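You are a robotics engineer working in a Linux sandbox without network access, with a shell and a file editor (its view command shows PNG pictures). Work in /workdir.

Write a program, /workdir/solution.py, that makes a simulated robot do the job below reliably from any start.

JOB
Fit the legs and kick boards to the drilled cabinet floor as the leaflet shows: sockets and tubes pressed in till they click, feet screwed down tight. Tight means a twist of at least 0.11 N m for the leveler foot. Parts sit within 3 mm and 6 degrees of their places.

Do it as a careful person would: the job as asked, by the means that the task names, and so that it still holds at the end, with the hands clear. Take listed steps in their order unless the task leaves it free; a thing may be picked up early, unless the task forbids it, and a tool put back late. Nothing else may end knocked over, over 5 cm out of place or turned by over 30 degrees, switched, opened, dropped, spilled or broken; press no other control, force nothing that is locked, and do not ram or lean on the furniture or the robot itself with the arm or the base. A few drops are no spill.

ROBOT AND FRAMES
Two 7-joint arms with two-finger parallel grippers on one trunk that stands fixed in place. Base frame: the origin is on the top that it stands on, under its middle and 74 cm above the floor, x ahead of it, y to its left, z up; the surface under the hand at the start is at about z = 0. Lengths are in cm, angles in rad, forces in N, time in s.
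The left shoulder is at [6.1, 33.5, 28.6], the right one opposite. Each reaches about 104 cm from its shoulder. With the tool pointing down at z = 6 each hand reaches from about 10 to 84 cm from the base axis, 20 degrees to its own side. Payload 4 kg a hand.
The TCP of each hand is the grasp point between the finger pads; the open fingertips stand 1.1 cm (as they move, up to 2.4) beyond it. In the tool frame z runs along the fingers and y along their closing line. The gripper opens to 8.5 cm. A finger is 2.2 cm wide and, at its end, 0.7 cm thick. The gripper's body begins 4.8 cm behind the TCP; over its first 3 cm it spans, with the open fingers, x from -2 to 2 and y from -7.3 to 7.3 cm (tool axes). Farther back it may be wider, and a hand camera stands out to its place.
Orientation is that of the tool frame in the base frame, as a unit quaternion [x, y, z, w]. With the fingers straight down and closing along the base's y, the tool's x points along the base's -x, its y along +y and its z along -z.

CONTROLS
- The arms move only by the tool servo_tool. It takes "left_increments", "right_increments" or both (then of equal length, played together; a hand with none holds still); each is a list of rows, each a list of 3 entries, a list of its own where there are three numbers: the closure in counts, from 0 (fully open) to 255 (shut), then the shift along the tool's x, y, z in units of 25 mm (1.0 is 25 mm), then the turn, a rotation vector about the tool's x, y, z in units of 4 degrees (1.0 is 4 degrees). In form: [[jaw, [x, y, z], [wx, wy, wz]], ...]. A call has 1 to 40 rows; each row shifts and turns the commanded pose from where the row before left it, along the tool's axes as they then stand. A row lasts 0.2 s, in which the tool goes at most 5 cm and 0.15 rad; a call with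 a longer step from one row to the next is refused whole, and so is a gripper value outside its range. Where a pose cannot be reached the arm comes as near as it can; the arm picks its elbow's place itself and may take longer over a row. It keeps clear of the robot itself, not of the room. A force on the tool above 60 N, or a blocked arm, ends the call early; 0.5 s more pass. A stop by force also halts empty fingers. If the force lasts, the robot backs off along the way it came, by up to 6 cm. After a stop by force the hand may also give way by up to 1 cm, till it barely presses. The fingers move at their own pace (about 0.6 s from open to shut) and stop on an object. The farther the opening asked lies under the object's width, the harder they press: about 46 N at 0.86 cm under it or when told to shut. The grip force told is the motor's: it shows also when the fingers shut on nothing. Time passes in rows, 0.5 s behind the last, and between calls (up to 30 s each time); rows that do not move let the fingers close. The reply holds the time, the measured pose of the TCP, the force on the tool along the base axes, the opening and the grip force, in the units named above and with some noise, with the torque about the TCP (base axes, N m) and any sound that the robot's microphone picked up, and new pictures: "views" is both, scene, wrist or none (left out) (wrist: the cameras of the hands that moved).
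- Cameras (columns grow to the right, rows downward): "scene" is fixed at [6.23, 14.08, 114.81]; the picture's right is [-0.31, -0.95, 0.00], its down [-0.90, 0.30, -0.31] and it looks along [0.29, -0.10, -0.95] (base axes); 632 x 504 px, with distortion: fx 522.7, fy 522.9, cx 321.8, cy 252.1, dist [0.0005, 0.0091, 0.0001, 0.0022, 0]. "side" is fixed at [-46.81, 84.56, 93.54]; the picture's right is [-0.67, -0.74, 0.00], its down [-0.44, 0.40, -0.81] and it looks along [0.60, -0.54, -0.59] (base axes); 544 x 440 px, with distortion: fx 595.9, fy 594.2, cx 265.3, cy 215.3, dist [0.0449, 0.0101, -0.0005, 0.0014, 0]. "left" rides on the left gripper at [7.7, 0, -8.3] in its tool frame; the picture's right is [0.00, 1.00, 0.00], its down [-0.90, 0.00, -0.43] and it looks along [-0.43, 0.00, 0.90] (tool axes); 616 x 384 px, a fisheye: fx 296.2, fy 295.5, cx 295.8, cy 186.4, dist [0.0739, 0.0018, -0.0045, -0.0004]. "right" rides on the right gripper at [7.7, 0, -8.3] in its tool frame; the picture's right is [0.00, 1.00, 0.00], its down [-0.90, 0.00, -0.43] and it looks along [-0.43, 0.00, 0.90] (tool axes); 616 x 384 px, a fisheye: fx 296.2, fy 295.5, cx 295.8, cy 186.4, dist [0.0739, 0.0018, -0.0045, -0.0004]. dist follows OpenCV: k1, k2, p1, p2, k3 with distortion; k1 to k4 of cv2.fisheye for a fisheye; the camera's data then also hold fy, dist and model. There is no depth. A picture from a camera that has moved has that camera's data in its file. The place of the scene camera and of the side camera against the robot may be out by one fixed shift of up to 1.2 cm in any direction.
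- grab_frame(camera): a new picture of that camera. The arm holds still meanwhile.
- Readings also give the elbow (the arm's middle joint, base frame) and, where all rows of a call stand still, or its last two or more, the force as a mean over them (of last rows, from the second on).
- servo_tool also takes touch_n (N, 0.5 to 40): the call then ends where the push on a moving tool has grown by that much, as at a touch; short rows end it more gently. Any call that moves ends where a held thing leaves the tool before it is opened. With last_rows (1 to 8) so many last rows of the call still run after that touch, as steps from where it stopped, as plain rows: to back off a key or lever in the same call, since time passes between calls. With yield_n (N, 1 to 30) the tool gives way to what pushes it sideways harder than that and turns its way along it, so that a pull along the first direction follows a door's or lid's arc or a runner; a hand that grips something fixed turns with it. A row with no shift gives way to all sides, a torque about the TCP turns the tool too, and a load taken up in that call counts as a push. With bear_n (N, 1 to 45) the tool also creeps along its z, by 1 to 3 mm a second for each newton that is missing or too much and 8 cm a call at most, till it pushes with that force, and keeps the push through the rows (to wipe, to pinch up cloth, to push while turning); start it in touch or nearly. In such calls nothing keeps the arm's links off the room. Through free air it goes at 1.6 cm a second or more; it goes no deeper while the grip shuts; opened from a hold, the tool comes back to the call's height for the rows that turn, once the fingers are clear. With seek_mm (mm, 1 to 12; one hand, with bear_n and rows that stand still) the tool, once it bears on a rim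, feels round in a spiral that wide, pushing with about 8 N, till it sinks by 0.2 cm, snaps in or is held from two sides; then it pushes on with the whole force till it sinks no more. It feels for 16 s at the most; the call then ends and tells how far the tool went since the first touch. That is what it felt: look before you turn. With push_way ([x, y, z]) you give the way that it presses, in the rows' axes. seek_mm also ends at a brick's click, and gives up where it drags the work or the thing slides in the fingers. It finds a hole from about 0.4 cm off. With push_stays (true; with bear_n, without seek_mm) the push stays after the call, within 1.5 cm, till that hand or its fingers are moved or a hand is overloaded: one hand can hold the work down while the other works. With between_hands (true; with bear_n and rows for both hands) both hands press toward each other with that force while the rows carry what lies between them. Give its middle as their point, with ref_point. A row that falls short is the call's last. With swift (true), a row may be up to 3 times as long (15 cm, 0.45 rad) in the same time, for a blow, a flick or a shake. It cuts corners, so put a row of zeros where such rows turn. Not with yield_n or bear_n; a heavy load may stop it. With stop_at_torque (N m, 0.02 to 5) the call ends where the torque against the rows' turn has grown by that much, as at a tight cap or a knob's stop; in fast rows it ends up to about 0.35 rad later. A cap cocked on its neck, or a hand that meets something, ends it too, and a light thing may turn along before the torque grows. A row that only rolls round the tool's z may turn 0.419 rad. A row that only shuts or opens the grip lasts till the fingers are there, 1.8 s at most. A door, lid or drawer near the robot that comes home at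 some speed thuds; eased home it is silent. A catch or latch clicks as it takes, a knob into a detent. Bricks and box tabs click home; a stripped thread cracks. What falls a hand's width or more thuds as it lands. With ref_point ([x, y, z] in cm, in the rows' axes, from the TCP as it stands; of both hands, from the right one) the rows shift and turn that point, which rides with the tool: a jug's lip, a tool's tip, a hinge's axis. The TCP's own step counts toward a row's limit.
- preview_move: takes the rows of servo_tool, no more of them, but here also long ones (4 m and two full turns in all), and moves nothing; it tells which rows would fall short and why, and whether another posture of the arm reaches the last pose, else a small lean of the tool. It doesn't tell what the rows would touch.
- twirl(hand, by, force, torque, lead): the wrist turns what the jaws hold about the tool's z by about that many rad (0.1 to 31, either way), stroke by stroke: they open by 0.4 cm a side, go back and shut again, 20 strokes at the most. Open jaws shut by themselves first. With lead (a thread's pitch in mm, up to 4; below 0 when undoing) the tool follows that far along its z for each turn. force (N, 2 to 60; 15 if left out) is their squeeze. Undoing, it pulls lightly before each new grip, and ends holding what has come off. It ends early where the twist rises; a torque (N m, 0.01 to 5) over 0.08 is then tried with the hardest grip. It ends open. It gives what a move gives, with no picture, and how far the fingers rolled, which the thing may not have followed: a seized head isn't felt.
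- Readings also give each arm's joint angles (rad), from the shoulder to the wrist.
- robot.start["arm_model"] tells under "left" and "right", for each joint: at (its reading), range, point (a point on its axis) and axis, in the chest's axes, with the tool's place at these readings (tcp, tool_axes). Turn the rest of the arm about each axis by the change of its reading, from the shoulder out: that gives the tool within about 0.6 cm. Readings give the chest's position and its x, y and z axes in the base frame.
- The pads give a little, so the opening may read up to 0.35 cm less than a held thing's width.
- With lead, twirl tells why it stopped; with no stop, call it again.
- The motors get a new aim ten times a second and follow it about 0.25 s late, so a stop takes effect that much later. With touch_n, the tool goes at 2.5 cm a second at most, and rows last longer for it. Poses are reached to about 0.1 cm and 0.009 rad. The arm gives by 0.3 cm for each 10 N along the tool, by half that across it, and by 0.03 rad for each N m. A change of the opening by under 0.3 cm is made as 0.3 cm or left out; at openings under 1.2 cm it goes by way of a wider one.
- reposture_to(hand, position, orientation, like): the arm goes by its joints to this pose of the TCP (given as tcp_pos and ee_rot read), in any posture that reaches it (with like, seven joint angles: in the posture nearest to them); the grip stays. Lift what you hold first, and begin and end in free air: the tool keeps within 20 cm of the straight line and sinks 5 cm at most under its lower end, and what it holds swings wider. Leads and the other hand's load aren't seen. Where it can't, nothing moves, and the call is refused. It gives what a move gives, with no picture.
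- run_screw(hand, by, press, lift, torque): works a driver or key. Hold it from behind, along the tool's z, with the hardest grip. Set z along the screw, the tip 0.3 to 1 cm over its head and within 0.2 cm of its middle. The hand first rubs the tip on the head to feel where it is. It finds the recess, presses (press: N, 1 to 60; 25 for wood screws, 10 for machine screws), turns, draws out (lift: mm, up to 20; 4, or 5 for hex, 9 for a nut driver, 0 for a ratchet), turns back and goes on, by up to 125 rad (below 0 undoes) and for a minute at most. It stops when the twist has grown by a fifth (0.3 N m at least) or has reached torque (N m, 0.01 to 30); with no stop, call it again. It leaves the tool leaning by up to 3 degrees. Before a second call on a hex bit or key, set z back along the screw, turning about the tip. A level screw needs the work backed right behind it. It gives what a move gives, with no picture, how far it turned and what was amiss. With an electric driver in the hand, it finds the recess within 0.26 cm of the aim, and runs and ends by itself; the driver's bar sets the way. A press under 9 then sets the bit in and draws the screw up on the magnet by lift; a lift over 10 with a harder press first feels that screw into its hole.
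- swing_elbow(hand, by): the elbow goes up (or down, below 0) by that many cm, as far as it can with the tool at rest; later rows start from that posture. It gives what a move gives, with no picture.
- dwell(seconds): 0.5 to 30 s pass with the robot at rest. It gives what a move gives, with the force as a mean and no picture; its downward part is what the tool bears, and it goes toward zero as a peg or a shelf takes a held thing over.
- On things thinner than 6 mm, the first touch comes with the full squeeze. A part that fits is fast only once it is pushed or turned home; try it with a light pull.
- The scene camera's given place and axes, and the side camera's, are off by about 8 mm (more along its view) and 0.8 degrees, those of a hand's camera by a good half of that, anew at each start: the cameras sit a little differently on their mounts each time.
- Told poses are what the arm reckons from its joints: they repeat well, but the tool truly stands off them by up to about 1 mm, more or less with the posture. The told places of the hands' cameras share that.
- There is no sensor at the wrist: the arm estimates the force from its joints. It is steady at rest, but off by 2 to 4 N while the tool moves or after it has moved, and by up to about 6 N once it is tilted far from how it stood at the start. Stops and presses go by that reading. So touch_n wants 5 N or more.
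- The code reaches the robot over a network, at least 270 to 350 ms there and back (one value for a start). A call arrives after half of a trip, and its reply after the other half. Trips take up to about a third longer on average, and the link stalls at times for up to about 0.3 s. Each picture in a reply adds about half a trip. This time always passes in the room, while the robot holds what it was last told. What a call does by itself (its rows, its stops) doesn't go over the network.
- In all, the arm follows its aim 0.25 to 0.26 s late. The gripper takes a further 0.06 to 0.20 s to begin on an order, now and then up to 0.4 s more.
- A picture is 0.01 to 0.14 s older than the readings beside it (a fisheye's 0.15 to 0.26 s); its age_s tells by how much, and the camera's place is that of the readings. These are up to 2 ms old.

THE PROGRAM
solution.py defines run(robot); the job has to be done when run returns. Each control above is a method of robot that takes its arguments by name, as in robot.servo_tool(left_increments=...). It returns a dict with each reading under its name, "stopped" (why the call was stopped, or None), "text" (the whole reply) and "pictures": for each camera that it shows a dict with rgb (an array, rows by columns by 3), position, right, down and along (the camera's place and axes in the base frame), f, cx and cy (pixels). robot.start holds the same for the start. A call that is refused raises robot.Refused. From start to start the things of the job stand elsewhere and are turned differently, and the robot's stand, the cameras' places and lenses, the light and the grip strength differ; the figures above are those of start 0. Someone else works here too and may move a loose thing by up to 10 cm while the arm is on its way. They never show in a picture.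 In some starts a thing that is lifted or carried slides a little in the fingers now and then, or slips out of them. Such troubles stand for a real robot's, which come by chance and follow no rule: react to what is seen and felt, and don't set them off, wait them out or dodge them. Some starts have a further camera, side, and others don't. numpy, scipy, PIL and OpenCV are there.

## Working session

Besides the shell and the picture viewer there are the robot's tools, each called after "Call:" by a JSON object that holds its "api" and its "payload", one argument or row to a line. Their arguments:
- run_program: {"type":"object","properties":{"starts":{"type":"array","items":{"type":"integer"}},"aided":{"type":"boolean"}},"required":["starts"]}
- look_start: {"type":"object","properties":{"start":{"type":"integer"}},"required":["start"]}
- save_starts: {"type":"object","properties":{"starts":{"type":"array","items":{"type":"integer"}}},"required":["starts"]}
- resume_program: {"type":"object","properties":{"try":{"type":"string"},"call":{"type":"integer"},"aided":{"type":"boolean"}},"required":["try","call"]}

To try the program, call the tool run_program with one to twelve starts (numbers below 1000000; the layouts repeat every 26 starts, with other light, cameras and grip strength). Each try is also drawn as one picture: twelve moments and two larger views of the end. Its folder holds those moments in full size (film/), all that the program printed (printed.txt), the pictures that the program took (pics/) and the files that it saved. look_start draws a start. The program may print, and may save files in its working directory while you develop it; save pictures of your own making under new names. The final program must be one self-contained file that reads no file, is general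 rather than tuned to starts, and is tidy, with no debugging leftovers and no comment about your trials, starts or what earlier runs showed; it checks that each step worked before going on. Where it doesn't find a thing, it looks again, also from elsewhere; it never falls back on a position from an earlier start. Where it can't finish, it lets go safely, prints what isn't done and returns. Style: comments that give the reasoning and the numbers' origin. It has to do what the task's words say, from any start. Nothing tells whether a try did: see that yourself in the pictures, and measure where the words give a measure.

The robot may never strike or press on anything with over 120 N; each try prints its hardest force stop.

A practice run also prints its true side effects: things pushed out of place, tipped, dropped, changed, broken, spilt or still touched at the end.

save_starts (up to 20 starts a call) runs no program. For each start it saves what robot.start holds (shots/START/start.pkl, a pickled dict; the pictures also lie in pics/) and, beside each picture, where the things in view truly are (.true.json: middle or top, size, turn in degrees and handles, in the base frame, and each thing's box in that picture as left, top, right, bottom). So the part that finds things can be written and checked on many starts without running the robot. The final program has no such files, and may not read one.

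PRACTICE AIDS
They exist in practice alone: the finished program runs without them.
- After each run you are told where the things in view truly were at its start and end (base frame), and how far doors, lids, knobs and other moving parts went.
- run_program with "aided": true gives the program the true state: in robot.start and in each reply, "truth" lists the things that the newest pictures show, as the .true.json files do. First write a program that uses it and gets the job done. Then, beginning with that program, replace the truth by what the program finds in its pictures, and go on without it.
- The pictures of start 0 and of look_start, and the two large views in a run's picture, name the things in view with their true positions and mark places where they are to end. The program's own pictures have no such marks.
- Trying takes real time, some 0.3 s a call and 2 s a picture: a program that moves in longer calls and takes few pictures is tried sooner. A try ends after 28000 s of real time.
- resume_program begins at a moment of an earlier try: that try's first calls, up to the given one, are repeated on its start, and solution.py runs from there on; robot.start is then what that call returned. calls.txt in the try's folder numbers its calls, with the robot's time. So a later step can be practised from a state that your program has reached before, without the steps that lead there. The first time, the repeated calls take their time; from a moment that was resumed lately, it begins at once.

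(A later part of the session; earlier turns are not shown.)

```bash
cd /workdir && cat src/p7*.py
```

```text
# ======================================================================== the job

# The leaflet's fifth step has both the short board and the connector. The board goes first: its clips
# then have only the tubes to find, and the connector slides down over the two boards' ends.
ORDER = ("socket", "tube", "long board", "short board", "connector", "foot")
CLICKING = ("socket", "tube")
# A twist of 0.1 N m leaves a foot 12 degrees short of the end of its thread and 0.22 brings it there;
# much more only turns the loose floor on the table.
SNUG, TIGHT = 0.1, 0.25


class Job(Bench):
    """The leaflet's steps."""

    def run(self):
        try:
            self.survey()
            self.assemble()
            if not self.inspect():
                self.assemble()
        except Setback as trouble:
            print(f"Giving up: {trouble}.")
        self.finish()

    def missing(self, kind):
        return len(SEATS[kind]) - sum(part.home for part in self.fitted(kind))

    def assemble(self):
        """Fit one kind after another, looking again after each setback, till a part takes too many steps."""
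        steps, troubled = collections.Counter(), False
        while kind := next(filter(self.missing, ORDER), None):
            steps[kind, self.missing(kind)] += 1
            if steps[kind, self.missing(kind)] > 14:
                raise Setback(f"a {kind} cannot be fitted")
            try:
                if troubled:
                    self.recover()
                troubled = False
                self.step(kind)
            except Setback as trouble:
                print(f"Setback: {trouble}.")
                troubled = True

    def step(self, kind):
        """Do the next thing toward fitting a kind."""
        for arm in self.arms:
            if arm.load:
                return self.carry_on(arm, kind)
        for part in self.fitted(kind):
            if not part.home:
                return self.secure(part)
        for tube in self.loose("tube"):
            if kind == "tube":
                self.check_ends(tube)
        plan = kind == "long board" and self.make_way() or self.choose(kind)
        tool = self.come_for(plan)
        if tool is None:
            return None
        if plan.put is None:
            return self.shove(plan, tool)
        self.pick_up(plan, tool)
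        if plan.goal.seat is None:
            return self.set_down(plan.arm, plan.goal, plan.put)
        return self.insert(plan.arm, plan.goal.seat, plan.put)

    def inspect(self):
        """Look at the finished work; true if all that can be seen of it shows in its place."""
        views = self.look_over(place(self.floor.pose))
        if not self.follow_floor(views):
            raise Setback("the finished work is not to be seen")
        for part in self.fitted():
            if part.kind not in CLICKING:
                over = self.over_seat(part, views)
                part.home = over is not None and over < 0.3 and self.askew(part) < 4 * DEG
        return all(part.home for part in self.parts)

    def finish(self):
        """Put down what is still held, take the hands clear, and tell what is not done."""
        for arm in self.arms:
            for action in (self.back_off, self.put_away, self.park):
                try:
                    action(arm)
                except Setback as trouble:
                    print(f"In clearing up: {trouble}.")
        left = [f"{self.missing(kind)} x {kind}" for kind in ORDER if self.missing(kind)]
        print(f"Not fitted: {', '.join(left)}." if left else "All parts are fitted.")

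    # ---------------------------------------------------------------- planning

    def spots(self, part):
        """Places to set a part down: the floor's middle, and then bare table in good reach."""
        cells = CELLS[::6, ::6].reshape(-1, 2)
        points = np.c_[cells, np.ones(len(cells))]
        solids = solids_of(self.things(part)) + self.blocks + POST + COLUMNS["left"] + COLUMNS["right"]
        room = np.min([solid.distance(points) for solid in solids], 0)
        # With the fingers down, a hand reaches from 28 to 70 cm from its shoulder's axis.
        out = np.array([length(cells - arm.chain.points[0, :2]) for arm in self.arms])
        reach = np.minimum(np.minimum(out - 30, 66 - out), 5).clip(-10)
        worth = np.minimum(room, 10) + reach.max(0) + 0.3 * reach.min(0) - length(points - part.middle()) / 20
        worth[(self.inland(cells) < 8) | (room < 5) | (cells[:, 0] < 8)] = -np.inf
        spots = [place(self.floor.pose @ shift([0, 0, FLOOR_TOP]))]
        while len(spots) < 7 and np.isfinite(worth.max()):
            spots.append(points[worth.argmax()] * [1, 1, 0])
            worth[length(points - spots[-1]) < 12] = -np.inf
        return spots

    def planner(self, gone=(), come=()):
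        """A planner for the bench as it is, or as it will be when some things have gone and others come."""
        return Planner(self.arms, lambda arm, part: self.obstacles(arm, part, *gone, parked=True) + solids_of(come))

    def choose(self, kind):
        """A plan that fits a part of a kind; else one that sets it down handier, shoves it or clears round it."""
        planner, parts, seats = self.planner(), self.loose(kind), self.seats(kind)
        if not parts:
            raise Setback(f"a {kind} is not to be seen")
        plan = planner.direct(parts, seats)
        for part in parts:
            plan = plan or planner.staged(part, seats, self.spots(part))
        if not plan and kind == "connector" and parts[0].tilt() > 45:    # lying, either end may pass for its top
            parts[0].pose = parts[0].pose @ END_OVER[kind]
            planner = self.planner()
            plan = planner.direct(parts, seats) or planner.staged(parts[0], seats, self.spots(parts[0]))
        for part in parts:
            plan = plan or planner.shoved(part, self.inland)
        for part in parts:
            plan = plan or self.clear_round(part)
        if not plan:
            raise Setback(f"no hand gets at a {kind}")
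        return planner.smoothed(plan) if plan.put else plan

    def clear_round(self, part):
        """A plan that sets a part's neighbour aside: one that alone bars the way to it, else the nearest."""
        def distance(other):
            return part.body().distance(other.points()).min()

        def bars(other):
            planner = self.planner([other])
            return planner.best(part, part, [part], False) or planner.shoved(part, self.inland)

        loose = [other for kind in ORDER for other in self.loose(kind) if other is not part]
        near = sorted((other for other in loose if distance(other) < 15), key=distance)
        plans = (self.planner().staged(other, self.seats(other.kind), self.spots(other)[1:])
                 for other in itertools.chain(filter(bars, near), near))
        return next(filter(None, plans), None)

    def make_way(self):
        """A plan that sets aside a part which no hand would get at once the boards stand, if there is one."""
        now = self.planner()
        later = self.planner([board for kind in BOARDS for board in self.loose(kind)],
                             [seat for kind in BOARDS for seat in self.seats(kind)])
        for part in self.loose("connector") + self.loose("foot"):
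            seats, spots = self.seats(part.kind), self.spots(part)
            if not later.direct([part], seats) and not later.staged(part, seats, spots):
                plan = now.staged(part, seats, spots[1:], later)
                if plan:
                    return now.smoothed(plan)
        return None

    # ---------------------------------------------------------------- handling loose parts

    def go_over(self, arm, stand, by):
        """Travel to that far over a stand."""
        q = stand.q
        for share in (0.25, 0.5, 0.75, 1):
            q = arm.chain.follow(q, shift(share * by * away(stand.tool)) @ stand.tool, 4)
        self.go(arm, q)

    def descend(self, arm, tool):
        """Bring the hand down to a pose, feeling for anything in its way."""
        arm.exactly(shift(3.5 * away(tool)) @ tool)
        arm.line(tool, 0.5, touch_n=TOUCH + 2)
        if apart(arm.tool, tool)[0] > 0.3:
            raise Setback(f"the hand has met something on its way to a {self.focus.kind}")

    def let_go(self, arm, opening):
        arm.load = None
        arm.fingers(opening)
        arm.line(shift(LIFT * away(arm.tool)) @ arm.aim, 2.0)

    def come_for(self, plan):
        """Bring the hand over a loose part and look at it from close by.

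        Gives the planned tool pose for the part as it now shows, or None if that calls for a new plan.
        """
        arm, part, before = plan.arm, plan.part, plan.part.pose
        self.focus = part
        part.tried.append(plan.pick.tool)
        arm.fingers(plan.pick.opening or LOOK_OPENING)
        self.go_over(arm, plan.pick, LIFT)
        self.expect(part, [self.look(arm)])
        # A round part's spin about its own axis means nothing.
        tool = (swung(before, part.pose, part.kind) if part.kind in ROUND else part.pose @ inv(before)) @ plan.pick.tool
        distance, angle = apart(tool, plan.pick.tool)
        if distance > 1.0 or angle > 10 * DEG:
            part.tried.pop()
            return None
        return tool

    def pick_up(self, plan, tool):
        arm, part = plan.arm, plan.part
        self.descend(arm, tool)
        arm.fingers(0)
        if abs(arm.width - plan.grip.width) > 0.22:      # good grips read within 0.1 cm
            raise Setback(f"the fingers have not got a {part.kind} as they should")
        # Closing, the fingers bring the part to their middle and square with their pads.
        arm.load, arm.hold = part, centred(inv(arm.tool) @ part.pose, inv(tool) @ part.pose)
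        part.offered = 0
        arm.rise(LIFT)

    def shove(self, plan, tool):
        """Slide a part over the table with shut fingertips, which come down about 0.9 cm behind it."""
        arm, part = plan.arm, plan.part
        way = (plan.goal.middle() - part.middle()) * [1, 1, 0]
        arm.fingers(0)
        self.descend(arm, tool)
        arm.line(shift(way + 0.9 * unit(way)) @ tool, 0.5, touch_n=TOUCH + 4)
        part.pose = shift(place(arm.tool) - place(tool) - 0.9 * unit(way)) @ part.pose
        arm.line(shift(-0.6 * unit(way)) @ arm.aim)
        self.let_go(arm, 0)
        self.review(part.middle())

    def refit_load(self, arm, view):
        """See how the load sits in the fingers: nearly as it was taken, unless it has clearly slid or turned.

        Left free, the fit trades depth and pitch against each other by 0.2 cm and 3 degrees. A load
        that is as it was taken scores 0.46 or more, one that has turned 0.35 to 0.45.
        """
        part, cover, before = arm.load, self.cover(arm.load), arm.hold

        def refit(degrees, slide, pitch, reach):
            part.pose = arm.tool @ turn(Y, degrees * DEG) @ before
            return fit(part, [view], cover, [0.1 + slide, 0.08, slide, 0.01, pitch, 0.01], arm.tool, reach), part.pose

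        found = [refit(0, 0.05, 0.012, 8)]
        for degrees in (0,) if found[0][0] > 0.5 or part.kind in BOARDS else (0, -45, 45):
            others = refit(degrees, 0.5, 0.1, 12), refit(degrees, 1.0, 0.3, 30)
            found += [(score - 0.13, pose) for score, pose in others if score > 0.4]
        part.score, part.pose = max(found, key=lambda find: find[0])
        arm.hold = inv(arm.tool) @ part.pose
        distance, angle = apart(before, arm.hold)
        if distance > 1.5 or angle > 12 * DEG:
            raise Setback(f"a {part.kind} has slid in the fingers")

    def tool_for(self, arm, goal):
        """The tool pose that has the load at a goal."""
        if arm.load.kind in ROUND:
            return swung(arm.load.pose, goal, arm.load.kind) @ arm.tool
        return goal @ inv(arm.hold)

    def probe(self, arm, tool, start, end):
        """Feel downward from `start` over a tool pose to `end` over it; gives how far over it the tool stops."""
        arm.exactly(shift(start * Z) @ tool)
        arm.line(shift(end * Z) @ tool, 0.15, touch_n=TOUCH)
        return arm.tool[2, 3] - tool[2, 3]

    def set_down(self, arm, goal, stand):
        self.focus = arm.load
        self.go_over(arm, stand, 4)
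        self.refit_load(arm, self.look(arm))
        self.probe(arm, self.tool_for(arm, goal.pose), 1.0, -0.5)
        self.let_go(arm, stand.opening)

    # ---------------------------------------------------------------- fitting

    def target(self, kind, seat, view):
        """Where a part is to go, by a picture of the place: the connector where the boards truly meet."""
        pose = self.floor.pose @ seat
        if kind == "connector":
            boards = [board for board in self.fitted() if board.kind in BOARDS]
            for board in boards:
                fit(board, [view], self.cover(board), [0.1, 0.1, 0.02, 0.003, 0, 0.01], reach=4)
            normals = np.array([board.pose[:2, 1] for board in boards])
            pose[:2, 3] = np.linalg.solve(normals, (normals * [place(board.pose)[:2] for board in boards]).sum(1))
            for board in boards:     # a channel has 0.1 cm of play each way, of which a board's end may take some
                along = carry(inv(board.pose), [place(pose)])[0, 0]
                gap = abs(along) - SHAPES[board.kind][0].half[0] - 0.9
                pose[:3, 3] += board.pose[:3, 0] * np.sign(along) * max(0.1 - gap, 0) / 2
        return pose

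    def enter(self, arm, seat):
        """Bring the load into the mouth of its seat; gives the tool pose that has it home.

        Where it lands on the rim, it is lifted, looked at again and tried a little to one side after
        another: dragged over the rim, a long part would turn between the fingers.
        """
        kind, entry = arm.load.kind, ENTRY[arm.load.kind]
        depth = 0.4 if kind in ROUND else 1.5        # a board that has only one clip on a tube gives by 1 cm
        ring, limit = turn(Z, np.array([0, 2, 4, 1, 3, 5]) * math.pi / 3)[:, :3, 0], entry - depth
        for i, aside in enumerate((0 * Z, 0 * Z, *(0.13 * ring), *(0.27 * ring))):
            view = self.check_floor(arm)
            self.refit_load(arm, view)
            tool = shift(aside) @ self.tool_for(arm, self.target(kind, seat, view))
            if kind == "foot" and i == 0:
                # Its stem sinks only 0.3 cm, so the rim's height is felt first, off to the side of a
                # finger, where the touch cannot tilt the foot.
                limit = self.probe(arm, tool @ shift(1.2 * Y), entry + 0.5, entry - 0.5) - 0.15
                arm.rise(0.7)
            over = self.probe(arm, tool, entry + 0.5, entry - depth - 0.6)
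            if over < limit:
                return tool
            arm.rise(entry + 0.7 - over)
        raise Setback(f"a {kind} does not go in")

    def insert(self, arm, seat, stand):
        """Bring the load to its seat, and home as far as that goes with the grip that it is held in."""
        part = self.focus = arm.load
        proud, clicks = PROUD.get(part.kind, 0), arm.clicks
        part.offered += 1
        self.go_over(arm, stand, ENTRY[part.kind] - proud + 2)
        tool = self.enter(arm, seat)
        if not arm.stopped:
            arm.line(shift((proud - 0.4 * (part.kind != "connector")) * Z) @ tool, 0.4, touch_n=TOUCH + 2)
        if part.kind in CLICKING:
            part.home = self.click_in(arm, clicks)
        elif arm.tool[2, 3] - tool[2, 3] > proud + 0.3:
            arm.bear(12, 8)
        part.seat, part.pose = seat, shift(proud * (part.kind == "foot") * Z) @ self.floor.pose @ seat
        part.bore = 0.0
        self.let_go(arm, stand.opening)
        view = self.check_floor(arm)
        if not part.home:
            part.home = self.confirm(part, view) < 0.15 and part.kind in BOARDS

    def click_in(self, arm, clicks):
        """Push down harder and harder, up to the 45 N that a push fit may take; true once a click is heard."""
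        for force in (35, 45):
            if arm.clicks == clicks:
                arm.bear(force, 5)
        return arm.clicks > clicks

    def confirm(self, part, view):
        """How far a part that has been put in its place stands over its seat."""
        over = self.over_seat(part, [view])
        if over is None:
            part.lost = True
            raise Setback(f"a {part.kind} has not stayed in its place")
        if part.kind == "tube":
            self.read_ends(part, view)
            if part.tilt() > 90:
                part.seat = None
                raise Setback("a tube stands in its socket upside down")
        return over

    def askew(self, part):
        """By what angle a fitted part is turned out of its seat."""
        return 0 if part.kind in ROUND else abs(heading(inv(self.floor.pose @ part.seat) @ part.pose))

    def reach_for(self, part, ways, plays):
        """Bring the handier hand over a fitted part, for one of the grips; gives the arm and its tool pose there."""
        self.focus = part
        stands = [(found.cost + way.cost, found, arm) for way in ways for arm in self.arms
                  if (found := stand(arm, way, part, self.obstacles(arm, part, parked=True), plays))]
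        if not stands:
            raise Setback(f"no hand gets at a {part.kind}")
        _, found, arm = min(stands, key=lambda option: option[0])
        arm.fingers(max(found.opening, LOOK_OPENING))
        self.go_over(arm, found, LIFT)
        before = part.middle()
        self.confirm(part, self.check_floor(arm))
        if arm.opening != found.opening:
            arm.fingers(found.opening)
        return arm, shift(part.middle() - before) @ found.tool

    def secure(self, part):
        """Bring a part that is in its place home for good."""
        if part.kind == "foot":
            self.screw(part)
        elif part.kind == "connector":
            self.close_up(part)
        else:
            self.press(part)
        part.home = True

    def press(self, part):
        """Push a part down with the fingertips, which also feel how high it stands."""
        top, opening = height(part.kind), 2.4 * (part.kind == "socket")      # one tip on each side of its bore
        ways = [grip([0, 0, top + 1], opening, AROUND[::2], pitch, 0, abs(pitch) / 20) for pitch in (0, -25, 25)]
        arm, tool = self.reach_for(part, ways, (0,))
        clicks = arm.clicks
        self.probe(arm, tool, 1.0, -4.0)
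        if part.kind not in CLICKING:
            arm.bear(20, 8)
        elif not self.click_in(arm, clicks):         # the force reading may flatter: 1.7 cm of give are 55 N
            down = inv(arm.aim) @ shift(-0.17 * Z) @ arm.aim
            with contextlib.suppress(Setback):
                arm.rows([down] * 10 + [inv(down)] * 10)
        tips, seat = pad_balls(arm.width), self.floor.pose @ part.seat
        over = (carry(arm.tool, tips[:, :3])[:, 2] - tips[:, 3]).min() - seat[2, 3] - top
        arm.rise(LIFT)
        if over > 0.25 and arm.clicks == clicks:
            raise Setback(f"a {part.kind} does not go down")
        part.pose = seat

    def close_up(self, connector):
        """Slide both boards home in the connector's channels, which squares it.

        Each mm between a board's end and the core lets the connector turn by 2.5 degrees more.
        """
        if connector.pose[2, 3] - (self.floor.pose @ connector.seat)[2, 3] > 0.15:
            self.press(connector)
        for board in self.fitted(BOARDS[0]) + self.fitted(BOARDS[1]):
            arm, tool = self.reach_for(board, [way for way in grips(board.kind) if way.cost < 2], PUT_PLAYS)
            opening = arm.opening
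            self.descend(arm, tool)
            arm.fingers(0)
            arm.line(shift(0.45 * unit(place(connector.pose) - place(board.pose))) @ arm.aim, 0.1, touch_n=TOUCH + 6)
            self.let_go(arm, opening)

    def screw(self, foot):
        """Screw down a foot that lies on its tube, with the tool on its axis and the fingertips over the boards."""
        arm, tool = self.reach_for(foot, [grip([0, 0, 2.7], 4.8, AROUND, 0, 0.65, 0)], PUT_PLAYS)
        self.descend(arm, tool)
        # Run down gently, since the end of the thread comes at speed, and only then pull tight. A call
        # lasts a minute at most; the thread's three turns are 19 rad.
        left, torque, tight = 23.0, SNUG, False
        while left > 0.5 and not tight:
            risen = arm.twirl(left, torque)
            left -= max(abs(arm.rolled), 0.5)
            tight, torque = risen and torque == TIGHT, TIGHT if risen else SNUG
        arm.rise(LIFT)
        foot.pose = self.floor.pose @ foot.seat
        if self.confirm(foot, self.check_floor(arm)) > 0.25 or not tight:
            raise Setback("a foot is not screwed down")

    # ---------------------------------------------------------------- after a setback

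    def back_off(self, arm):
        """Free a hand of what it pinches without carrying it, and take it up."""
        with contextlib.suppress(Setback):
            if not arm.load and arm.opening == 0 and arm.width > 0.6:
                arm.fingers(min(arm.width + 1, FULL_OPENING))
            if arm.tool[2, 3] < 30:
                arm.line(shift(LIFT * (Z if arm.load else away(arm.tool))) @ arm.tool, 2.0)

    def recover(self):
        """Get the hands clear, then see how things stand; a load is not swung about for that without need."""
        for arm in self.arms:
            self.back_off(arm)
        self.parts = [part for part in self.parts if not part.lost]
        if self.floor.lost or not any(arm.load for arm in self.arms):
            self.review(self.focus.middle() + self.arms[0].dice.uniform(-3, 3, 3))

    def carry_on(self, arm, kind):
        """Bring a part that is still in the fingers to a seat once more, if it is due, or else put it away."""
        part, way, planner = arm.load, held(arm), self.planner()
        found = [(put.cost, put, goal.seat) for goal in self.seats(kind)
                 if part.kind == kind and part.offered < 2 and (put := planner.stand(arm, way, goal, part, PUT_PLAYS))]
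        if not found:
            return self.put_away(arm)
        _, put, seat = min(found, key=lambda option: option[0])
        return self.insert(arm, seat, put)

    def put_away(self, arm):
        """Set the load, if any, down anywhere that the hand can as it holds it."""
        if not arm.load:
            return None
        part, way, planner, hand = arm.load, held(arm), self.planner(), arm.hand_balls()
        # For choice it is to lie still; else it is let go as it hangs, just over the table.
        lowest = min((carry(arm.tool, hand[:, :3])[:, 2] - hand[:, 3]).min() - 0.5, part.lowest())
        rests = [resting(part.kind, tilt) for tilt in RESTS[part.kind]]
        rests.append(shift(-part.middle() * [1, 1, 0] - lowest * Z) @ part.pose)
        for rest, spot in itertools.product(rests, self.spots(part)[1:]):
            for pose in spun(shift(spot) @ rest, part.kind, 8):
                goal = Thing(part.kind, pose)
                if planner.fits(goal, part) and (put := planner.stand(arm, way, goal, part, PUT_PLAYS)):
                    return self.set_down(arm, goal, put)
        raise Setback(f"there is no place to set a {part.kind} down")


def swung(before, after, kind):
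    """The least motion that brings a round part's axis and middle from one pose to another."""
    axis = np.cross(before[:3, 2], after[:3, 2])
    swing = turn(unit(axis), math.atan2(length(axis), before[:3, 2] @ after[:3, 2]))
    return shift(Thing(kind, after).middle()) @ swing @ shift(-Thing(kind, before).middle())


def centred(measured, planned):
    """A part's pose in the tool frame: along the pads as measured, across them as planned."""
    change = measured @ inv(planned)
    pitch = Rotation.from_matrix(change[:3, :3]).as_rotvec()[1]
    return shift(place(change) * [1, 0, 1]) @ turn(Y, pitch) @ planned


def run(robot):
    Job(robot).run()
```

```bash
cd /workdir && cat dev.py devlib.py dev/ed.py dev/h1.py sm.sh lg.sh ctx.sh; ls dev
```

```text
# development harness: logs every call, keeps checkpoints and picture states
import sys; sys.path.insert(0,'/workdir')
import core, pickle, traceback, re, time
from core import *
np.set_printoptions(precision=2,suppress=True,linewidth=200)
KIND={'drilled cabinet floor':'floor','long kick board':'long board','short kick board':'short board','corner connector':'connector','leveler socket':'socket','leveler tube':'tube','leveler foot':'foot'}
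LOG=open('log.txt','w'); S=dict(n=0,t=0,truth=[],job=None,looks=[],depth=0)
def log(*a): print('  '*S['depth']+' '.join(str(x) for x in a),file=LOG,flush=True)
def rv(p): return Rotation.from_matrix(p[:3,:3]).as_rotvec()/DEG
class Proxy:
    def __init__(s,r): s.r=r; s.start=r.start; s.Refused=r.Refused
    def __getattr__(s,name):
        def f(**k):
            try: r=getattr(s.r,name)(**k)
            except s.Refused as e: log('REFUSED',name,e); raise
            S['n']+=1; S['t']=r.get('t',S['t']); S['last']=(name,k,r)
            if re.search('slip|slid|left the|drop|thud',r.get('text','')): log('TEXT',name,[l[:200] for l in r['text'].split('\n') if re.search('slip|slid|left the|drop|thud',l)])
            if name=='twirl': log('TWIRL',r.get('fingers rolled'),k['torque'],[l for l in r['text'].split('\n') if re.match('fingers|strokes|stopped|heard',l)],[(t['centre'],t['yaw'],t['tilt']) for t in r.get('truth',[]) if t['name']=='leveler foot' and t['centre'][2]>9])
            if 'truth' in r and r['truth']: S['truth']=r['truth']
            return r
        return f
def vs(t):
    c=t.middle()
    if t.kind in BOARDS: c=place(t.pose@shift([0,2.35,4.5]))
    if t.kind=='connector': c=place(t.pose@shift([.4,.4,4.5]))
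    T=[u for u in S['truth'] if KIND.get(u['name'])==t.kind]
    s='%s %s tilt %.1f sc %.2f'%(t.kind,c,math.acos(np.clip(t.pose[2,2],-1,1))/DEG,t.score)
    if T:
        u=min(T,key=lambda u:length(c-u['centre'])); s+=' ERR %s ttilt %s'%(c-u['centre'],u.get('tilt'))
        if t.kind not in ROUND: s+=' dyaw %.1f'%((heading(t.pose)/DEG-u['yaw']+180)%360-180)
    return s
def wrap(cls,name,before=None,after=None,quiet=False):
    if not hasattr(cls,name): return
    f=getattr(cls,name)
    def g(self,*a,**k):
        x=before(self,*a,**k) if before else None
        if not quiet: log('>',name,*[getattr(v,'side',getattr(v,'kind',v if isinstance(v,(str,int,float)) else '')) for v in a]); S['depth']+=1
        try:
            r=f(self,*a,**k)
            if after: after(self,r,x,*a,**k)
            return r
        except Setback as e:
            if not getattr(e,'seen',0): log('!! SETBACK',e); e.seen=1
            raise
        finally:
            if not quiet: S['depth']-=1
    setattr(cls,name,g)
def called(arm,r,x,control,aim,**k):
    rows=k.get(arm.side+'_increments',[]); d=inv(arm.tool)@aim
    o={a:b for a,b in k.items() if a not in(arm.side+'_increments','hand','position','orientation','like','push_way')}
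    extra=[l for l in S['last'][2]['text'].split('\n') if re.search('heard|slip|reach|felt|went|sank|stopp|twist|left the',l) and 'increments' not in l]
    log('#%d %.0fs %s %s%s %s'%(S['n'],S['t'],arm.side[0].upper(),control[:5],len(rows) or '',o or ''),'at',place(arm.tool),'off',place(aim)-place(arm.tool),'F',np.array(S['last'][2][arm.side+'_contact_force']).round(1),'w',arm.width,'q',arm.q.round(1) if control[0]=='r' or control=='twirl' else '',(arm.stopped or '').replace('the force on the tool changed by as much as was asked','TOUCH')[:90],' | '.join(extra)[:300])
wrap(Arm,'call',after=called,quiet=True)
def looked(job,v,x,arm):
    log('#%d look %d'%(S['n'],len(S['looks'])),arm.side)
    cv2.imwrite('look%03d.png'%len(S['looks']),v.rgb[...,::-1].astype(np.uint8))
    S['looks'].append(dict(n=S['n'],side=arm.side,picture={k:w for k,w in S['last'][2]['pictures'][arm.side].items() if k!='rgb'},truth=S['truth'],state=state(job)))
    pickle.dump(S['looks'][-1],open('look%03d.pkl'%(len(S['looks'])-1),'wb'))
def state(job):
    r=job.robot; job.robot=None
    for a in job.arms: a.robot=None
    b=pickle.dumps(job); job.robot=r
    for a in job.arms: a.robot=r
    return b
def restore(b,robot=None):
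    job=pickle.loads(b); job.robot=robot
    for a in job.arms: a.robot=robot
    import devlib; return devlib.patch(job)
wrap(Job,'look',after=looked,quiet=True)
def checkpoint(job,*a):
    open('state%04d.pkl'%S['n'],'wb').write(state(job)); log('== checkpoint',S['n'],*a,'t',S['t'],'cpu %.0f'%time.process_time())
wrap(Job,'step',before=checkpoint)
wrap(Job,'survey',after=lambda j,r,x:[log(vs(t)) for t in j.things()])
wrap(Job,'choose',after=lambda j,p,x,*a:log('plan',p.arm.side,'cost %.1f grip %.1f'%(p.cost,p.grip.cost),p.part.middle(),'->',p.goal.middle(),'seat' if p.goal.seat is not None else 'STAGE' if p.put else 'SHOVE','tilt %.0f'%p.goal.tilt(),'z',p.pick.tool[:3,2],(p.put or p.pick).tool[:3,2],'open',p.pick.opening,(p.put or p.pick).opening))
wrap(Job,'make_way',after=lambda j,p,x,*a:log('way',p and (p.arm.side,p.part.kind,p.part.middle(),p.goal.middle())))
wrap(Job,'refit_part',after=lambda j,r,x,p,*a:log('part',vs(p),'moved',p.middle()-x),before=lambda j,p,*a:p.middle(),quiet=True)
wrap(Job,'refit_load',after=lambda j,r,x,a,*b:log('load',vs(a.load),'change',place(a.hold@inv(x)),rv(a.hold@inv(x)).round(1)),before=lambda j,a,*b:a.hold,quiet=True)
wrap(Job,'follow_floor',after=lambda j,r,x,*b:log('floor',r,vs(j.floor),'change',place(j.floor.pose)-place(x),rv(j.floor.pose@inv(x))),before=lambda j,*b:j.floor.pose,quiet=True)
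wrap(Job,'read_ends',after=lambda j,r,x,t,v:abs(t.bore-x)>1e-6 and log('ends %.2f -> %.2f'%(x,t.bore),t.middle(),t.pose[:3,2]),before=lambda j,t,v:t.bore,quiet=True)
wrap(Job,'review',after=lambda j,r,x,*a:[log(vs(t)) for t in j.things() if t.seat is None and t.kind in SEATS])
wrap(Job,'target',after=lambda j,r,x,k,seat,v:log('target',place(inv(j.floor.pose)@r),*[vs(b) for b in j.fitted() if b.kind in BOARDS]) if k=='connector' else 0,quiet=True)
wrap(Job,'over_seat',after=lambda j,r,x,p,*a:log('over',r if r is None else '%.2f'%r,'askew %.1f'%(j.askew(p)/DEG),vs(p)),quiet=True)
for n in ('put_away','press','inspect','carry_on','come_for','pick_up','shove','close_up','check_ends','insert','set_down','screw','recover','finish'): wrap(Job,n)
def main(robot,resume=None,then=None):
    p=Proxy(robot)
    try:
        if resume:
            folder,n=resume; S['n']=n
            job=restore(open('/workdir/runs/%s/state%04d.pkl'%(folder,n),'rb').read(),p)
            (then or Job.assemble)(job)
        else:
            job=Job(p); (then or Job.run)(job)
    except Exception:
        log(traceback.format_exc()); print(traceback.format_exc()[-600:])
    print('t',S['t'],'calls',S['n'],'cpu %.0f'%time.process_time())
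# development only: fake robot start + logging wrapper
import pickle, numpy as np
class FakeRobot:
    class Refused(Exception): pass
    def __init__(s,i): s.start=pickle.load(open(f'/workdir/shots/{i}/start.pkl','rb'))
import glob, math
import core
from core import *
KIND={'drilled cabinet floor':'floor','long kick board':'long board','short kick board':'short board','corner connector':'connector','leveler socket':'socket','leveler tube':'tube','leveler foot':'foot'}
def true_thing(t):
    k=KIND[t['name']]; c=np.array(t['centre']); yaw=t['yaw']*DEG
    if k=='floor': p=flat(c[0],c[1],yaw)
    elif k in BOARDS: p=flat(c[0],c[1],yaw,c[2]-4.5)@shift([0,-2.35,0])
    elif k=='connector': p=flat(c[0],c[1],yaw,c[2]-4.5)@shift([-.4,-.4,0])
    elif k=='tube' and t['tilt']>60: p=flat(c[0],c[1],yaw,c[2])@turn(Y,math.pi/2)@shift([0,0,-4.55])
    else: p=shift(c-[0,0,height(k)/2])
    th=Thing(k,p); th.true=t; return th
class Stub:
    class Refused(Exception): pass
def surveys(): return sorted(glob.glob('/workdir/runs/*/survey.pkl'),key=lambda f:int(f.split('start')[1].split('/')[0]))
def load_survey(f):
    if isinstance(f,int): f=glob.glob(f'/workdir/runs/*_start{f}/survey.pkl')[0]
    D=pickle.load(open(f,'rb')); r=Stub(); r.start=D['start']
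    arms={s:Arm(r,s) for s in ('left','right')}; views=[]
    for d in D['data']:
        for s,a in arms.items(): a.q,a.tool,a.width=d['q'][s],d['tool'][s],d['width'][s]
        v=View(d['picture'],arms[d['side']],arms.values()); v.tag=d['tag']; views.append(v)
    tr=[]
    for t in D['truth']:
        if t['name'] in KIND and not any(u.true['name']==t['name'] and length(np.subtract(u.true['centre'],t['centre']))<1 for u in tr): tr.append(true_thing(t))
    return arms,views,tr
def grid(ims,cols,out='/workdir/v/a.png',sc=1):
    ims=[cv2.resize(np.clip(i,0,255).astype(np.uint8),None,fx=sc,fy=sc,interpolation=cv2.INTER_AREA if sc<1 else cv2.INTER_CUBIC) for i in ims]
    ims=[np.dstack([i]*3) if i.ndim==2 else i for i in ims]
    H=max(i.shape[0] for i in ims);W=max(i.shape[1] for i in ims)
    ims=[cv2.copyMakeBorder(i,0,H-i.shape[0],0,W-i.shape[1],0) for i in ims]
    while len(ims)%cols: ims.append(ims[0]*0)
    cv2.imwrite(out,np.vstack([np.hstack(ims[i:i+cols]) for i in range(0,len(ims),cols)])[...,::-1])
def draw(view,things,solids=(),zoom=None,size=60,sc=4,reach=2):
    """picture (crop round zoom point) with model edges in green and found edges in red"""
    im=view.rgb
    if zoom is not None:
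        c=view.pixels(np.asarray(zoom,float)); x0,y0=int(c[0])-size,int(c[1])-size
        im=cv2.warpAffine(im,np.float32([[sc,0,-(x0-.5)*sc-.5],[0,sc,-(y0-.5)*sc-.5]]),(2*size*sc,2*size*sc),flags=cv2.INTER_CUBIC)
    else: x0=y0=0; im=cv2.resize(im,None,fx=sc,fy=sc,interpolation=cv2.INTER_CUBIC)
    im=np.ascontiguousarray(255*(np.clip(im,0,255)/255)**0.7).astype(np.uint8)
    for t in things:
        f=edges(t,view,list(solids),reach)
        for p,m,s in zip(view.pixels(f.points),f.miss,f.strength):
            u=(p-[x0,y0]+.5)*sc-.5
            cv2.circle(im,(int(round(u[0])),int(round(u[1]))),1,(0,255,0) if s>.3 and abs(m)<.8 else (255,255,0) if s>.3 else (255,0,0),-1)
    return im
def calibrated(f):
    arms,views,tr=load_survey(f)
    T=[t for t in tr if t.kind=='floor'][0]; fl=Thing('floor',T.pose)
    for r in (14,5): fit(fl,views,[],[2,2,0,0,0,.1],reach=r,mounts=list(arms.values()))
    return arms,views,tr,fl
np.set_printoptions(precision=2,suppress=True,linewidth=170)
def load_look(run,i):
    """-> job (state just before the fit), view, truth"""
    import os
    d=glob.glob(f'/workdir/runs/{run}*')[0] if not os.path.isdir(f'/workdir/runs/{run}') else f'/workdir/runs/{run}'
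    L=pickle.load(open(f'{d}/look{i:03d}.pkl','rb')); job=pickle.loads(L['state'])
    patch(job)
    pic=dict(L['picture'],rgb=cv2.imread(f'{d}/look{i:03d}.png')[...,::-1])
    arm=[a for a in job.arms if a.side==L['side']][0]
    return job,View(pic,arm,job.arms),L['truth']
def nearest(job,xy,kind=None): return min([p for p in job.parts if kind in (None,p.kind)],key=lambda p:length(p.middle()[:2]-xy))

def patch(job):
    for a in job.arms: a.trail=getattr(a,'trail',[])
    if hasattr(job,'furniture'):
        F={t.kind:t for t in job.furniture}; job.racks,job.leaflet=F.get('racks'),F.get('leaflet'); del job.furniture
        job.misses=[]
        if job.racks: job.blocks=[s.moved(job.racks.pose) for s in FIXTURES]
    for p in job.things():
        for k,v in vars(Thing('tube',None)).items():
            if not hasattr(p,k): setattr(p,k,v if k!='home' else p.seat is not None)
    for p in job.parts:
        if p.seat is not None: p.seat=min(SEATS[p.kind],key=lambda s:length(place(s)-place(p.seat)))
    return job
def offline(f):
    """a Job on a saved survey: -> job, views, truth"""
    arms,views,tr=load_survey(f)
    job=Job(arms['left'].robot); job.arms=[arms['left'],arms['right']]
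    for a in job.arms: a.q=a.parked.copy(); a.tool=a.aim=a.chain.forward(a.q)[0]; a.width=8.5
    return job,views,tr
def sub(f,a,b,n=1):
    f='/workdir/src/'+f if '/' not in f else f
    import glob
    f=glob.glob(f+'*')[0]
    s=open(f).read(); assert s.count(a)>=1,(f,a); open(f,'w').write(s.replace(a,b) if n==0 else s.replace(a,b,n))
def span(f,a,b,new):
    import glob
    f=glob.glob('/workdir/src/'+f+'*')[0]
    s=open(f).read(); i=s.index(a); j=s.index(b,i) if b else len(s); open(f,'w').write(s[:i]+new+s[j:])
# all in-hand looks: believed hold vs truth
import sys; sys.path.insert(0,'/workdir')
from devlib import *
import os
def inhand(pattern):
    for f in sorted(glob.glob(f'/workdir/runs/{pattern}/look*.pkl')):
        L=pickle.load(open(f,'rb')); job=pickle.loads(L['state'])
        arm=[a for a in job.arms if a.side==L['side']][0]
        if not arm.load or not L['truth']: continue
        p=arm.load; c=p.middle()
        if p.kind in BOARDS: c=place(p.pose@shift([0,2.35,4.5]))
        if p.kind=='connector': c=place(p.pose@shift([.4,.4,4.5]))
        T=[t for t in L['truth'] if KIND.get(t['name'])==p.kind]
        if not T: continue
        t=min(T,key=lambda t:length(c-t['centre']))
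        yield f.split('/')[-2],int(f[-7:-4]),p,arm,t,(np.array(t['centre'])-c)@arm.tool[:3,:3]
if __name__=='__main__':
    n=0; last=None
    for pat in sys.argv[1:]:
      for run,k,p,arm,t,d in inhand(pat):
        n+=1
        if length(d)>0.33 or abs(t['tilt']-p.tilt())>3:
            key=(run,p.kind,tuple(d.round(0)))
            if key!=last: print(run,k,p.kind,'off(tool)',d,'tilt %.0f true %s'%(p.tilt(),t['tilt']))
            last=key
    print(n)
#!/bin/sh
# sm.sh RUNPREFIX : setbacks and special plans of each start
for d in runs/$1*; do echo "-- $d: $(tail -2 $d/printed.txt | tr '\n' ' ' | cut -c1-150)"; grep -n "SETBACK\|STAGE\|SHOVE\|way (\|Traceback\|> press\|REFUSED" $d/log.txt | sed -e 's/  */ /g' -e 's/\[ /[/g' -e 's/ \]/]/g' -e 's/ z \[.*//' | cut -c1-${2:-130} | head -${3:-14}; done
#!/bin/sh
# lg.sh run from-pattern [n]: compact log
sed -n "/$2/,\$p" runs/$1/log.txt | sed -e 's/the force on the tool changed by as much as was asked.*/TOUCH/' -e 's/  */ /g' -e 's/\[ /[/g' -e 's/ \]/]/g' | head -${3:-100} | cut -c1-${4:-230}
#!/bin/sh
# ctx.sh RUN PATTERN before after [nth] [cols]
n=$(grep -n -- "$2" runs/$1/log.txt | sed -n "${5:-1}p" | cut -d: -f1)
sed -n "$((n-$3)),$((n+$4))p" runs/$1/log.txt | sed -e 's/stopped in row \([0-9]*\) ([a-z]* hand): TOUCH.*/TOUCH r\1/' -e 's/  */ /g' -e 's/\[ /[/g' -e 's/ \]/]/g' -e "s/'touch_n'/t/" -e 's/ q $//' | cut -c1-${6:-190}
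c1.py
ed.py
f1.py
f2.py
f3.py
h1.py
mosaic.py
p1.py
p2.py
p3.py
p4.py
p5.py
```

```bash
cd /workdir && ls runs | tr '\n' ' ' | cut -c1-1500; echo; ./sm.sh 019 140 10
```

```text
003_start0 004_start0 006_start0 007_start4 008_start0 008_start8 009_start105 009_start106 009_start107 009_start108 009_start109 009_start110 009_start111 009_start112 009_start113 009_start114 009_start115 009_start116 010_start117 010_start118 010_start119 010_start120 010_start121 010_start122 010_start123 010_start124 010_start125 010_start126 010_start127 010_start128 011_start0 011_start2 011_start9 012_start0 012_start10 012_start13 012_start2 012_start7 012_start9 013_start7 014_start0 014_start2 014_start9 015_start0 015_start3 015_start4 015_start8 016_start1 016_start11 016_start12 016_start14 016_start18 016_start21 016_start23 016_start24 016_start3 016_start4 016_start5 016_start6 017_start24 018_start6 019_start11 019_start12 019_start14 019_start21 019_start23 019_start24 019_start4 019_start5 

-- runs/019_start11: Not fitted: 1 x connector, 4 x foot. t 919.9 calls 408 cpu 55 
147: !! SETBACK a socket has slid in the fingers
255: plan right cost 4.4 grip 0.5 [15.47 -59.29 1.42] -> [28.85 -9.09 3.21] STAGE tilt 90
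320: plan left cost 9.7 grip 1.6 [1.56 -16.53 1.37] -> [28.77 -9.1 6.44] STAGE tilt 0
338: REFUSED reposture_to it found no way there; nothing moved
339: !! SETBACK the left arm refuses a move: it found no way there; nothing moved
340: REFUSED reposture_to it found no way there; nothing moved
341: !! SETBACK the left arm refuses a move: it found no way there; nothing moved
343: REFUSED reposture_to it found no way there; nothing moved
344: !! SETBACK the left arm refuses a move: it found no way there; nothing moved
392: plan left cost 6.0 grip 1.6 [46.17 -38.4 1.42] -> [28.87 -9.11 6.36] STAGE tilt 0
-- runs/019_start12: All parts are fitted. t 1414.0 calls 435 cpu 71 
168: REFUSED reposture_to it found no way there; nothing moved
169: !! SETBACK the left arm refuses a move: it found no way there; nothing moved
605: plan left cost 9.1 grip 2.4 [11.22 -1.51 1.63] -> [8.98 10.28 1.63] SHOVE tilt 0
645: !! SETBACK the fingers have not got a foot as they should
-- runs/019_start14: Not fitted: 1 x socket, 4 x tube, 1 x long board, 1 x short board, 1 x connector, 4 x foot. t 1044.4 calls 438 cpu 129 
135: !! SETBACK a socket has slipped out of the fingers
196: > press socket
208: !! SETBACK stopped in row 2 (right hand): the held thing left the tool; the commanded pose is now the measured one
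236: > press socket
247: !! SETBACK stopped in row 5 (right hand): the force on the tool passed its limit at 65 N (the readings are from after the stop); the co
252: plan left cost 6.8 grip 2.5 [-2.1 -24.78 2.46] -> [35.44 -17.07 3.94] STAGE tilt 29
261: !! SETBACK a socket is not where it was
291: plan right cost 7.2 grip 1.8 [-4.57 -56.6 2.47] -> [35.44 -17.08 3.9] STAGE tilt 0
298: !! SETBACK a socket is not where it was
331: !! SETBACK a socket is not where it was
-- runs/019_start21: Not fitted: 1 x connector, 4 x foot. t 1104.8 calls 467 cpu 78 
105: !! SETBACK a socket has slipped out of the fingers
138: > press socket
250: !! SETBACK a tube is not where it was
380: plan right cost 8.0 grip 0.9 [41.57 -33.11 1.65] -> [18.59 -33.84 1.65] SHOVE tilt 91
422: plan left cost 5.0 grip 0.5 [18.77 -33.97 1.75] -> [37.31 -2.62 3.28] STAGE tilt 90
435: !! SETBACK a tube has slipped out of the fingers
469: plan left cost 4.9 grip 0.5 [17.45 -32.54 1.44] -> [37.31 -2.62 3.28] STAGE tilt 90
538: !! SETBACK a long board has slipped out of the fingers
658: !! SETBACK a connector has slid in the fingers
684: !! SETBACK a connector is not where it was
-- runs/019_start23: Not fitted: 1 x foot. t 2803.0 calls 764 cpu 142 
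253: plan right cost 4.2 grip 0.5 [13.04 6.22 1.41] -> [35.19 18.56 3.19] STAGE tilt 90
312: plan right cost 4.9 grip 1.7 [49.14 -38.15 1.4] -> [66. -24. 4.55] STAGE tilt 0
324: REFUSED reposture_to it found no way there; nothing moved
325: !! SETBACK the right arm refuses a move: it found no way there; nothing moved
372: plan right cost 3.0 grip 0.5 [30.54 -13.43 1.58] -> [12. 9. 1.7] STAGE tilt 0
388: !! SETBACK a foot has slid in the fingers
408: plan left cost 6.2 grip 0.4 [38.72 -13.8 1.44] -> [56.71 -14.41 1.44] SHOVE tilt 90
580: > press connector
727: !! SETBACK a foot is not where it was
772: !! SETBACK a foot has slid in the fingers
-- runs/019_start24: All parts are fitted. t 1418.2 calls 430 cpu 51 
306: plan left cost 7.1 grip 1.6 [17.01 -40.22 1.46] -> [42. -6. 4.55] STAGE tilt 0
320: !! SETBACK the left arm falls short of a pose
344: plan left cost 7.8 grip 2.8 [16.91 -40.37 1.49] -> [60. -30. 4.55] STAGE tilt 0
-- runs/019_start4: All parts are fitted. t 1429.5 calls 457 cpu 70 
250: plan right cost 6.8 grip 1.6 [36.68 -34.37 1.4] -> [63. -12. 4.55] STAGE tilt 0
311: plan left cost 4.6 grip 0.5 [9.94 -12.23 1.41] -> [35.94 19.97 3.24] STAGE tilt 90
370: plan left cost 4.4 grip 0.4 [29.93 -13.75 1.44] -> [20.93 -13.72 1.44] SHOVE tilt 91
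525: > press connector
-- runs/019_start5: Not fitted: 1 x foot. t 1425.5 calls 497 cpu 67 
253: !! SETBACK a tube has slipped out of the fingers
346: plan right cost 6.1 grip 1.7 [17.63 22.14 1.46] -> [15. 3. 4.55] STAGE tilt 0
629: !! SETBACK a foot is not where it was
649: !! SETBACK a foot is not where it was
669: !! SETBACK a foot is not where it was
751: !! SETBACK no hand gets at a foot
764: !! SETBACK no hand gets at a foot
777: !! SETBACK no hand gets at a foot
790: !! SETBACK no hand gets at a foot
803: !! SETBACK no hand gets at a foot
```

```bash
cd /workdir && ./ctx.sh 019_start21 "blocked" 6 8 1 330; ls runs/019_start21/ | grep -v "look\|state"; ls runs/019_start21/film | head -20; sed -n 385,390p runs/019_start21/calls.txt | cut -c1-200
```

```text
 #384 926s L servo4 at [15.32 4.01 9.99] off [0.03 -0.01 -0.07] F [-1.3 1. -0.2] w 2.56
 > set_down left connector 
 #385 932s L repos at [20.99 23.54 17.41] off [-0.04 -0.01 -0.01] F [-0.2 2.6 0.7] w 2.56 q [-1.1 1.1 -1.7 2.3 0.5 1.1 -1.3] 
 #386 935s L repos at [39.48 22.2 10.98] off [-0.08 0.02 -0.04] F [-1.4 1.9 1.2] w 2.56 q [-1.2 1.6 -1.5 2.1 0.8 0.8 -2.1] 
 #387 look 79 left
 load connector [39.52 20.55 8.57] tilt 0.4 sc 0.57 ERR [0.12 -0.05 0.07] ttilt 0 dyaw 89.8 change [-0.08 0.04 0.02] [-0. -0.1 0.1]
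 !! SETBACK stopped in row 7 (left hand): the arm was blocked (upper arm on something outside); the commanded pose is now the measured one
> recover
 #389 940s L servo4 at [39.45 22.52 15.77] off [0.05 0.03 0.06] F [-2.7 2.9 0.3] w 2.56
== checkpoint 389 connector t 939.5 cpu 71
> step connector
 > carry_on left connector
 > put_away left
 > set_down left connector 
 !! SETBACK stopped (left hand): the arm was blocked (upper arm on something outside); the commanded pose is now the measured one
calls.txt
film
film.png
log.txt
pics
printed.txt
solution.py
00_0s.png
01_47s.png
02_73s.png
03_138s.png
04_194s.png
05_269s.png
06_339s.png
07_468s.png
08_651s.png
09_850s.png
10_947s.png
11_1105s.png
385 932.0 s reposture_to
386 935.3 s reposture_to
387 935.6 s grab_frame
388 937.9 s servo_tool
389 939.5 s servo_tool
390 941.1 s reposture_to
```

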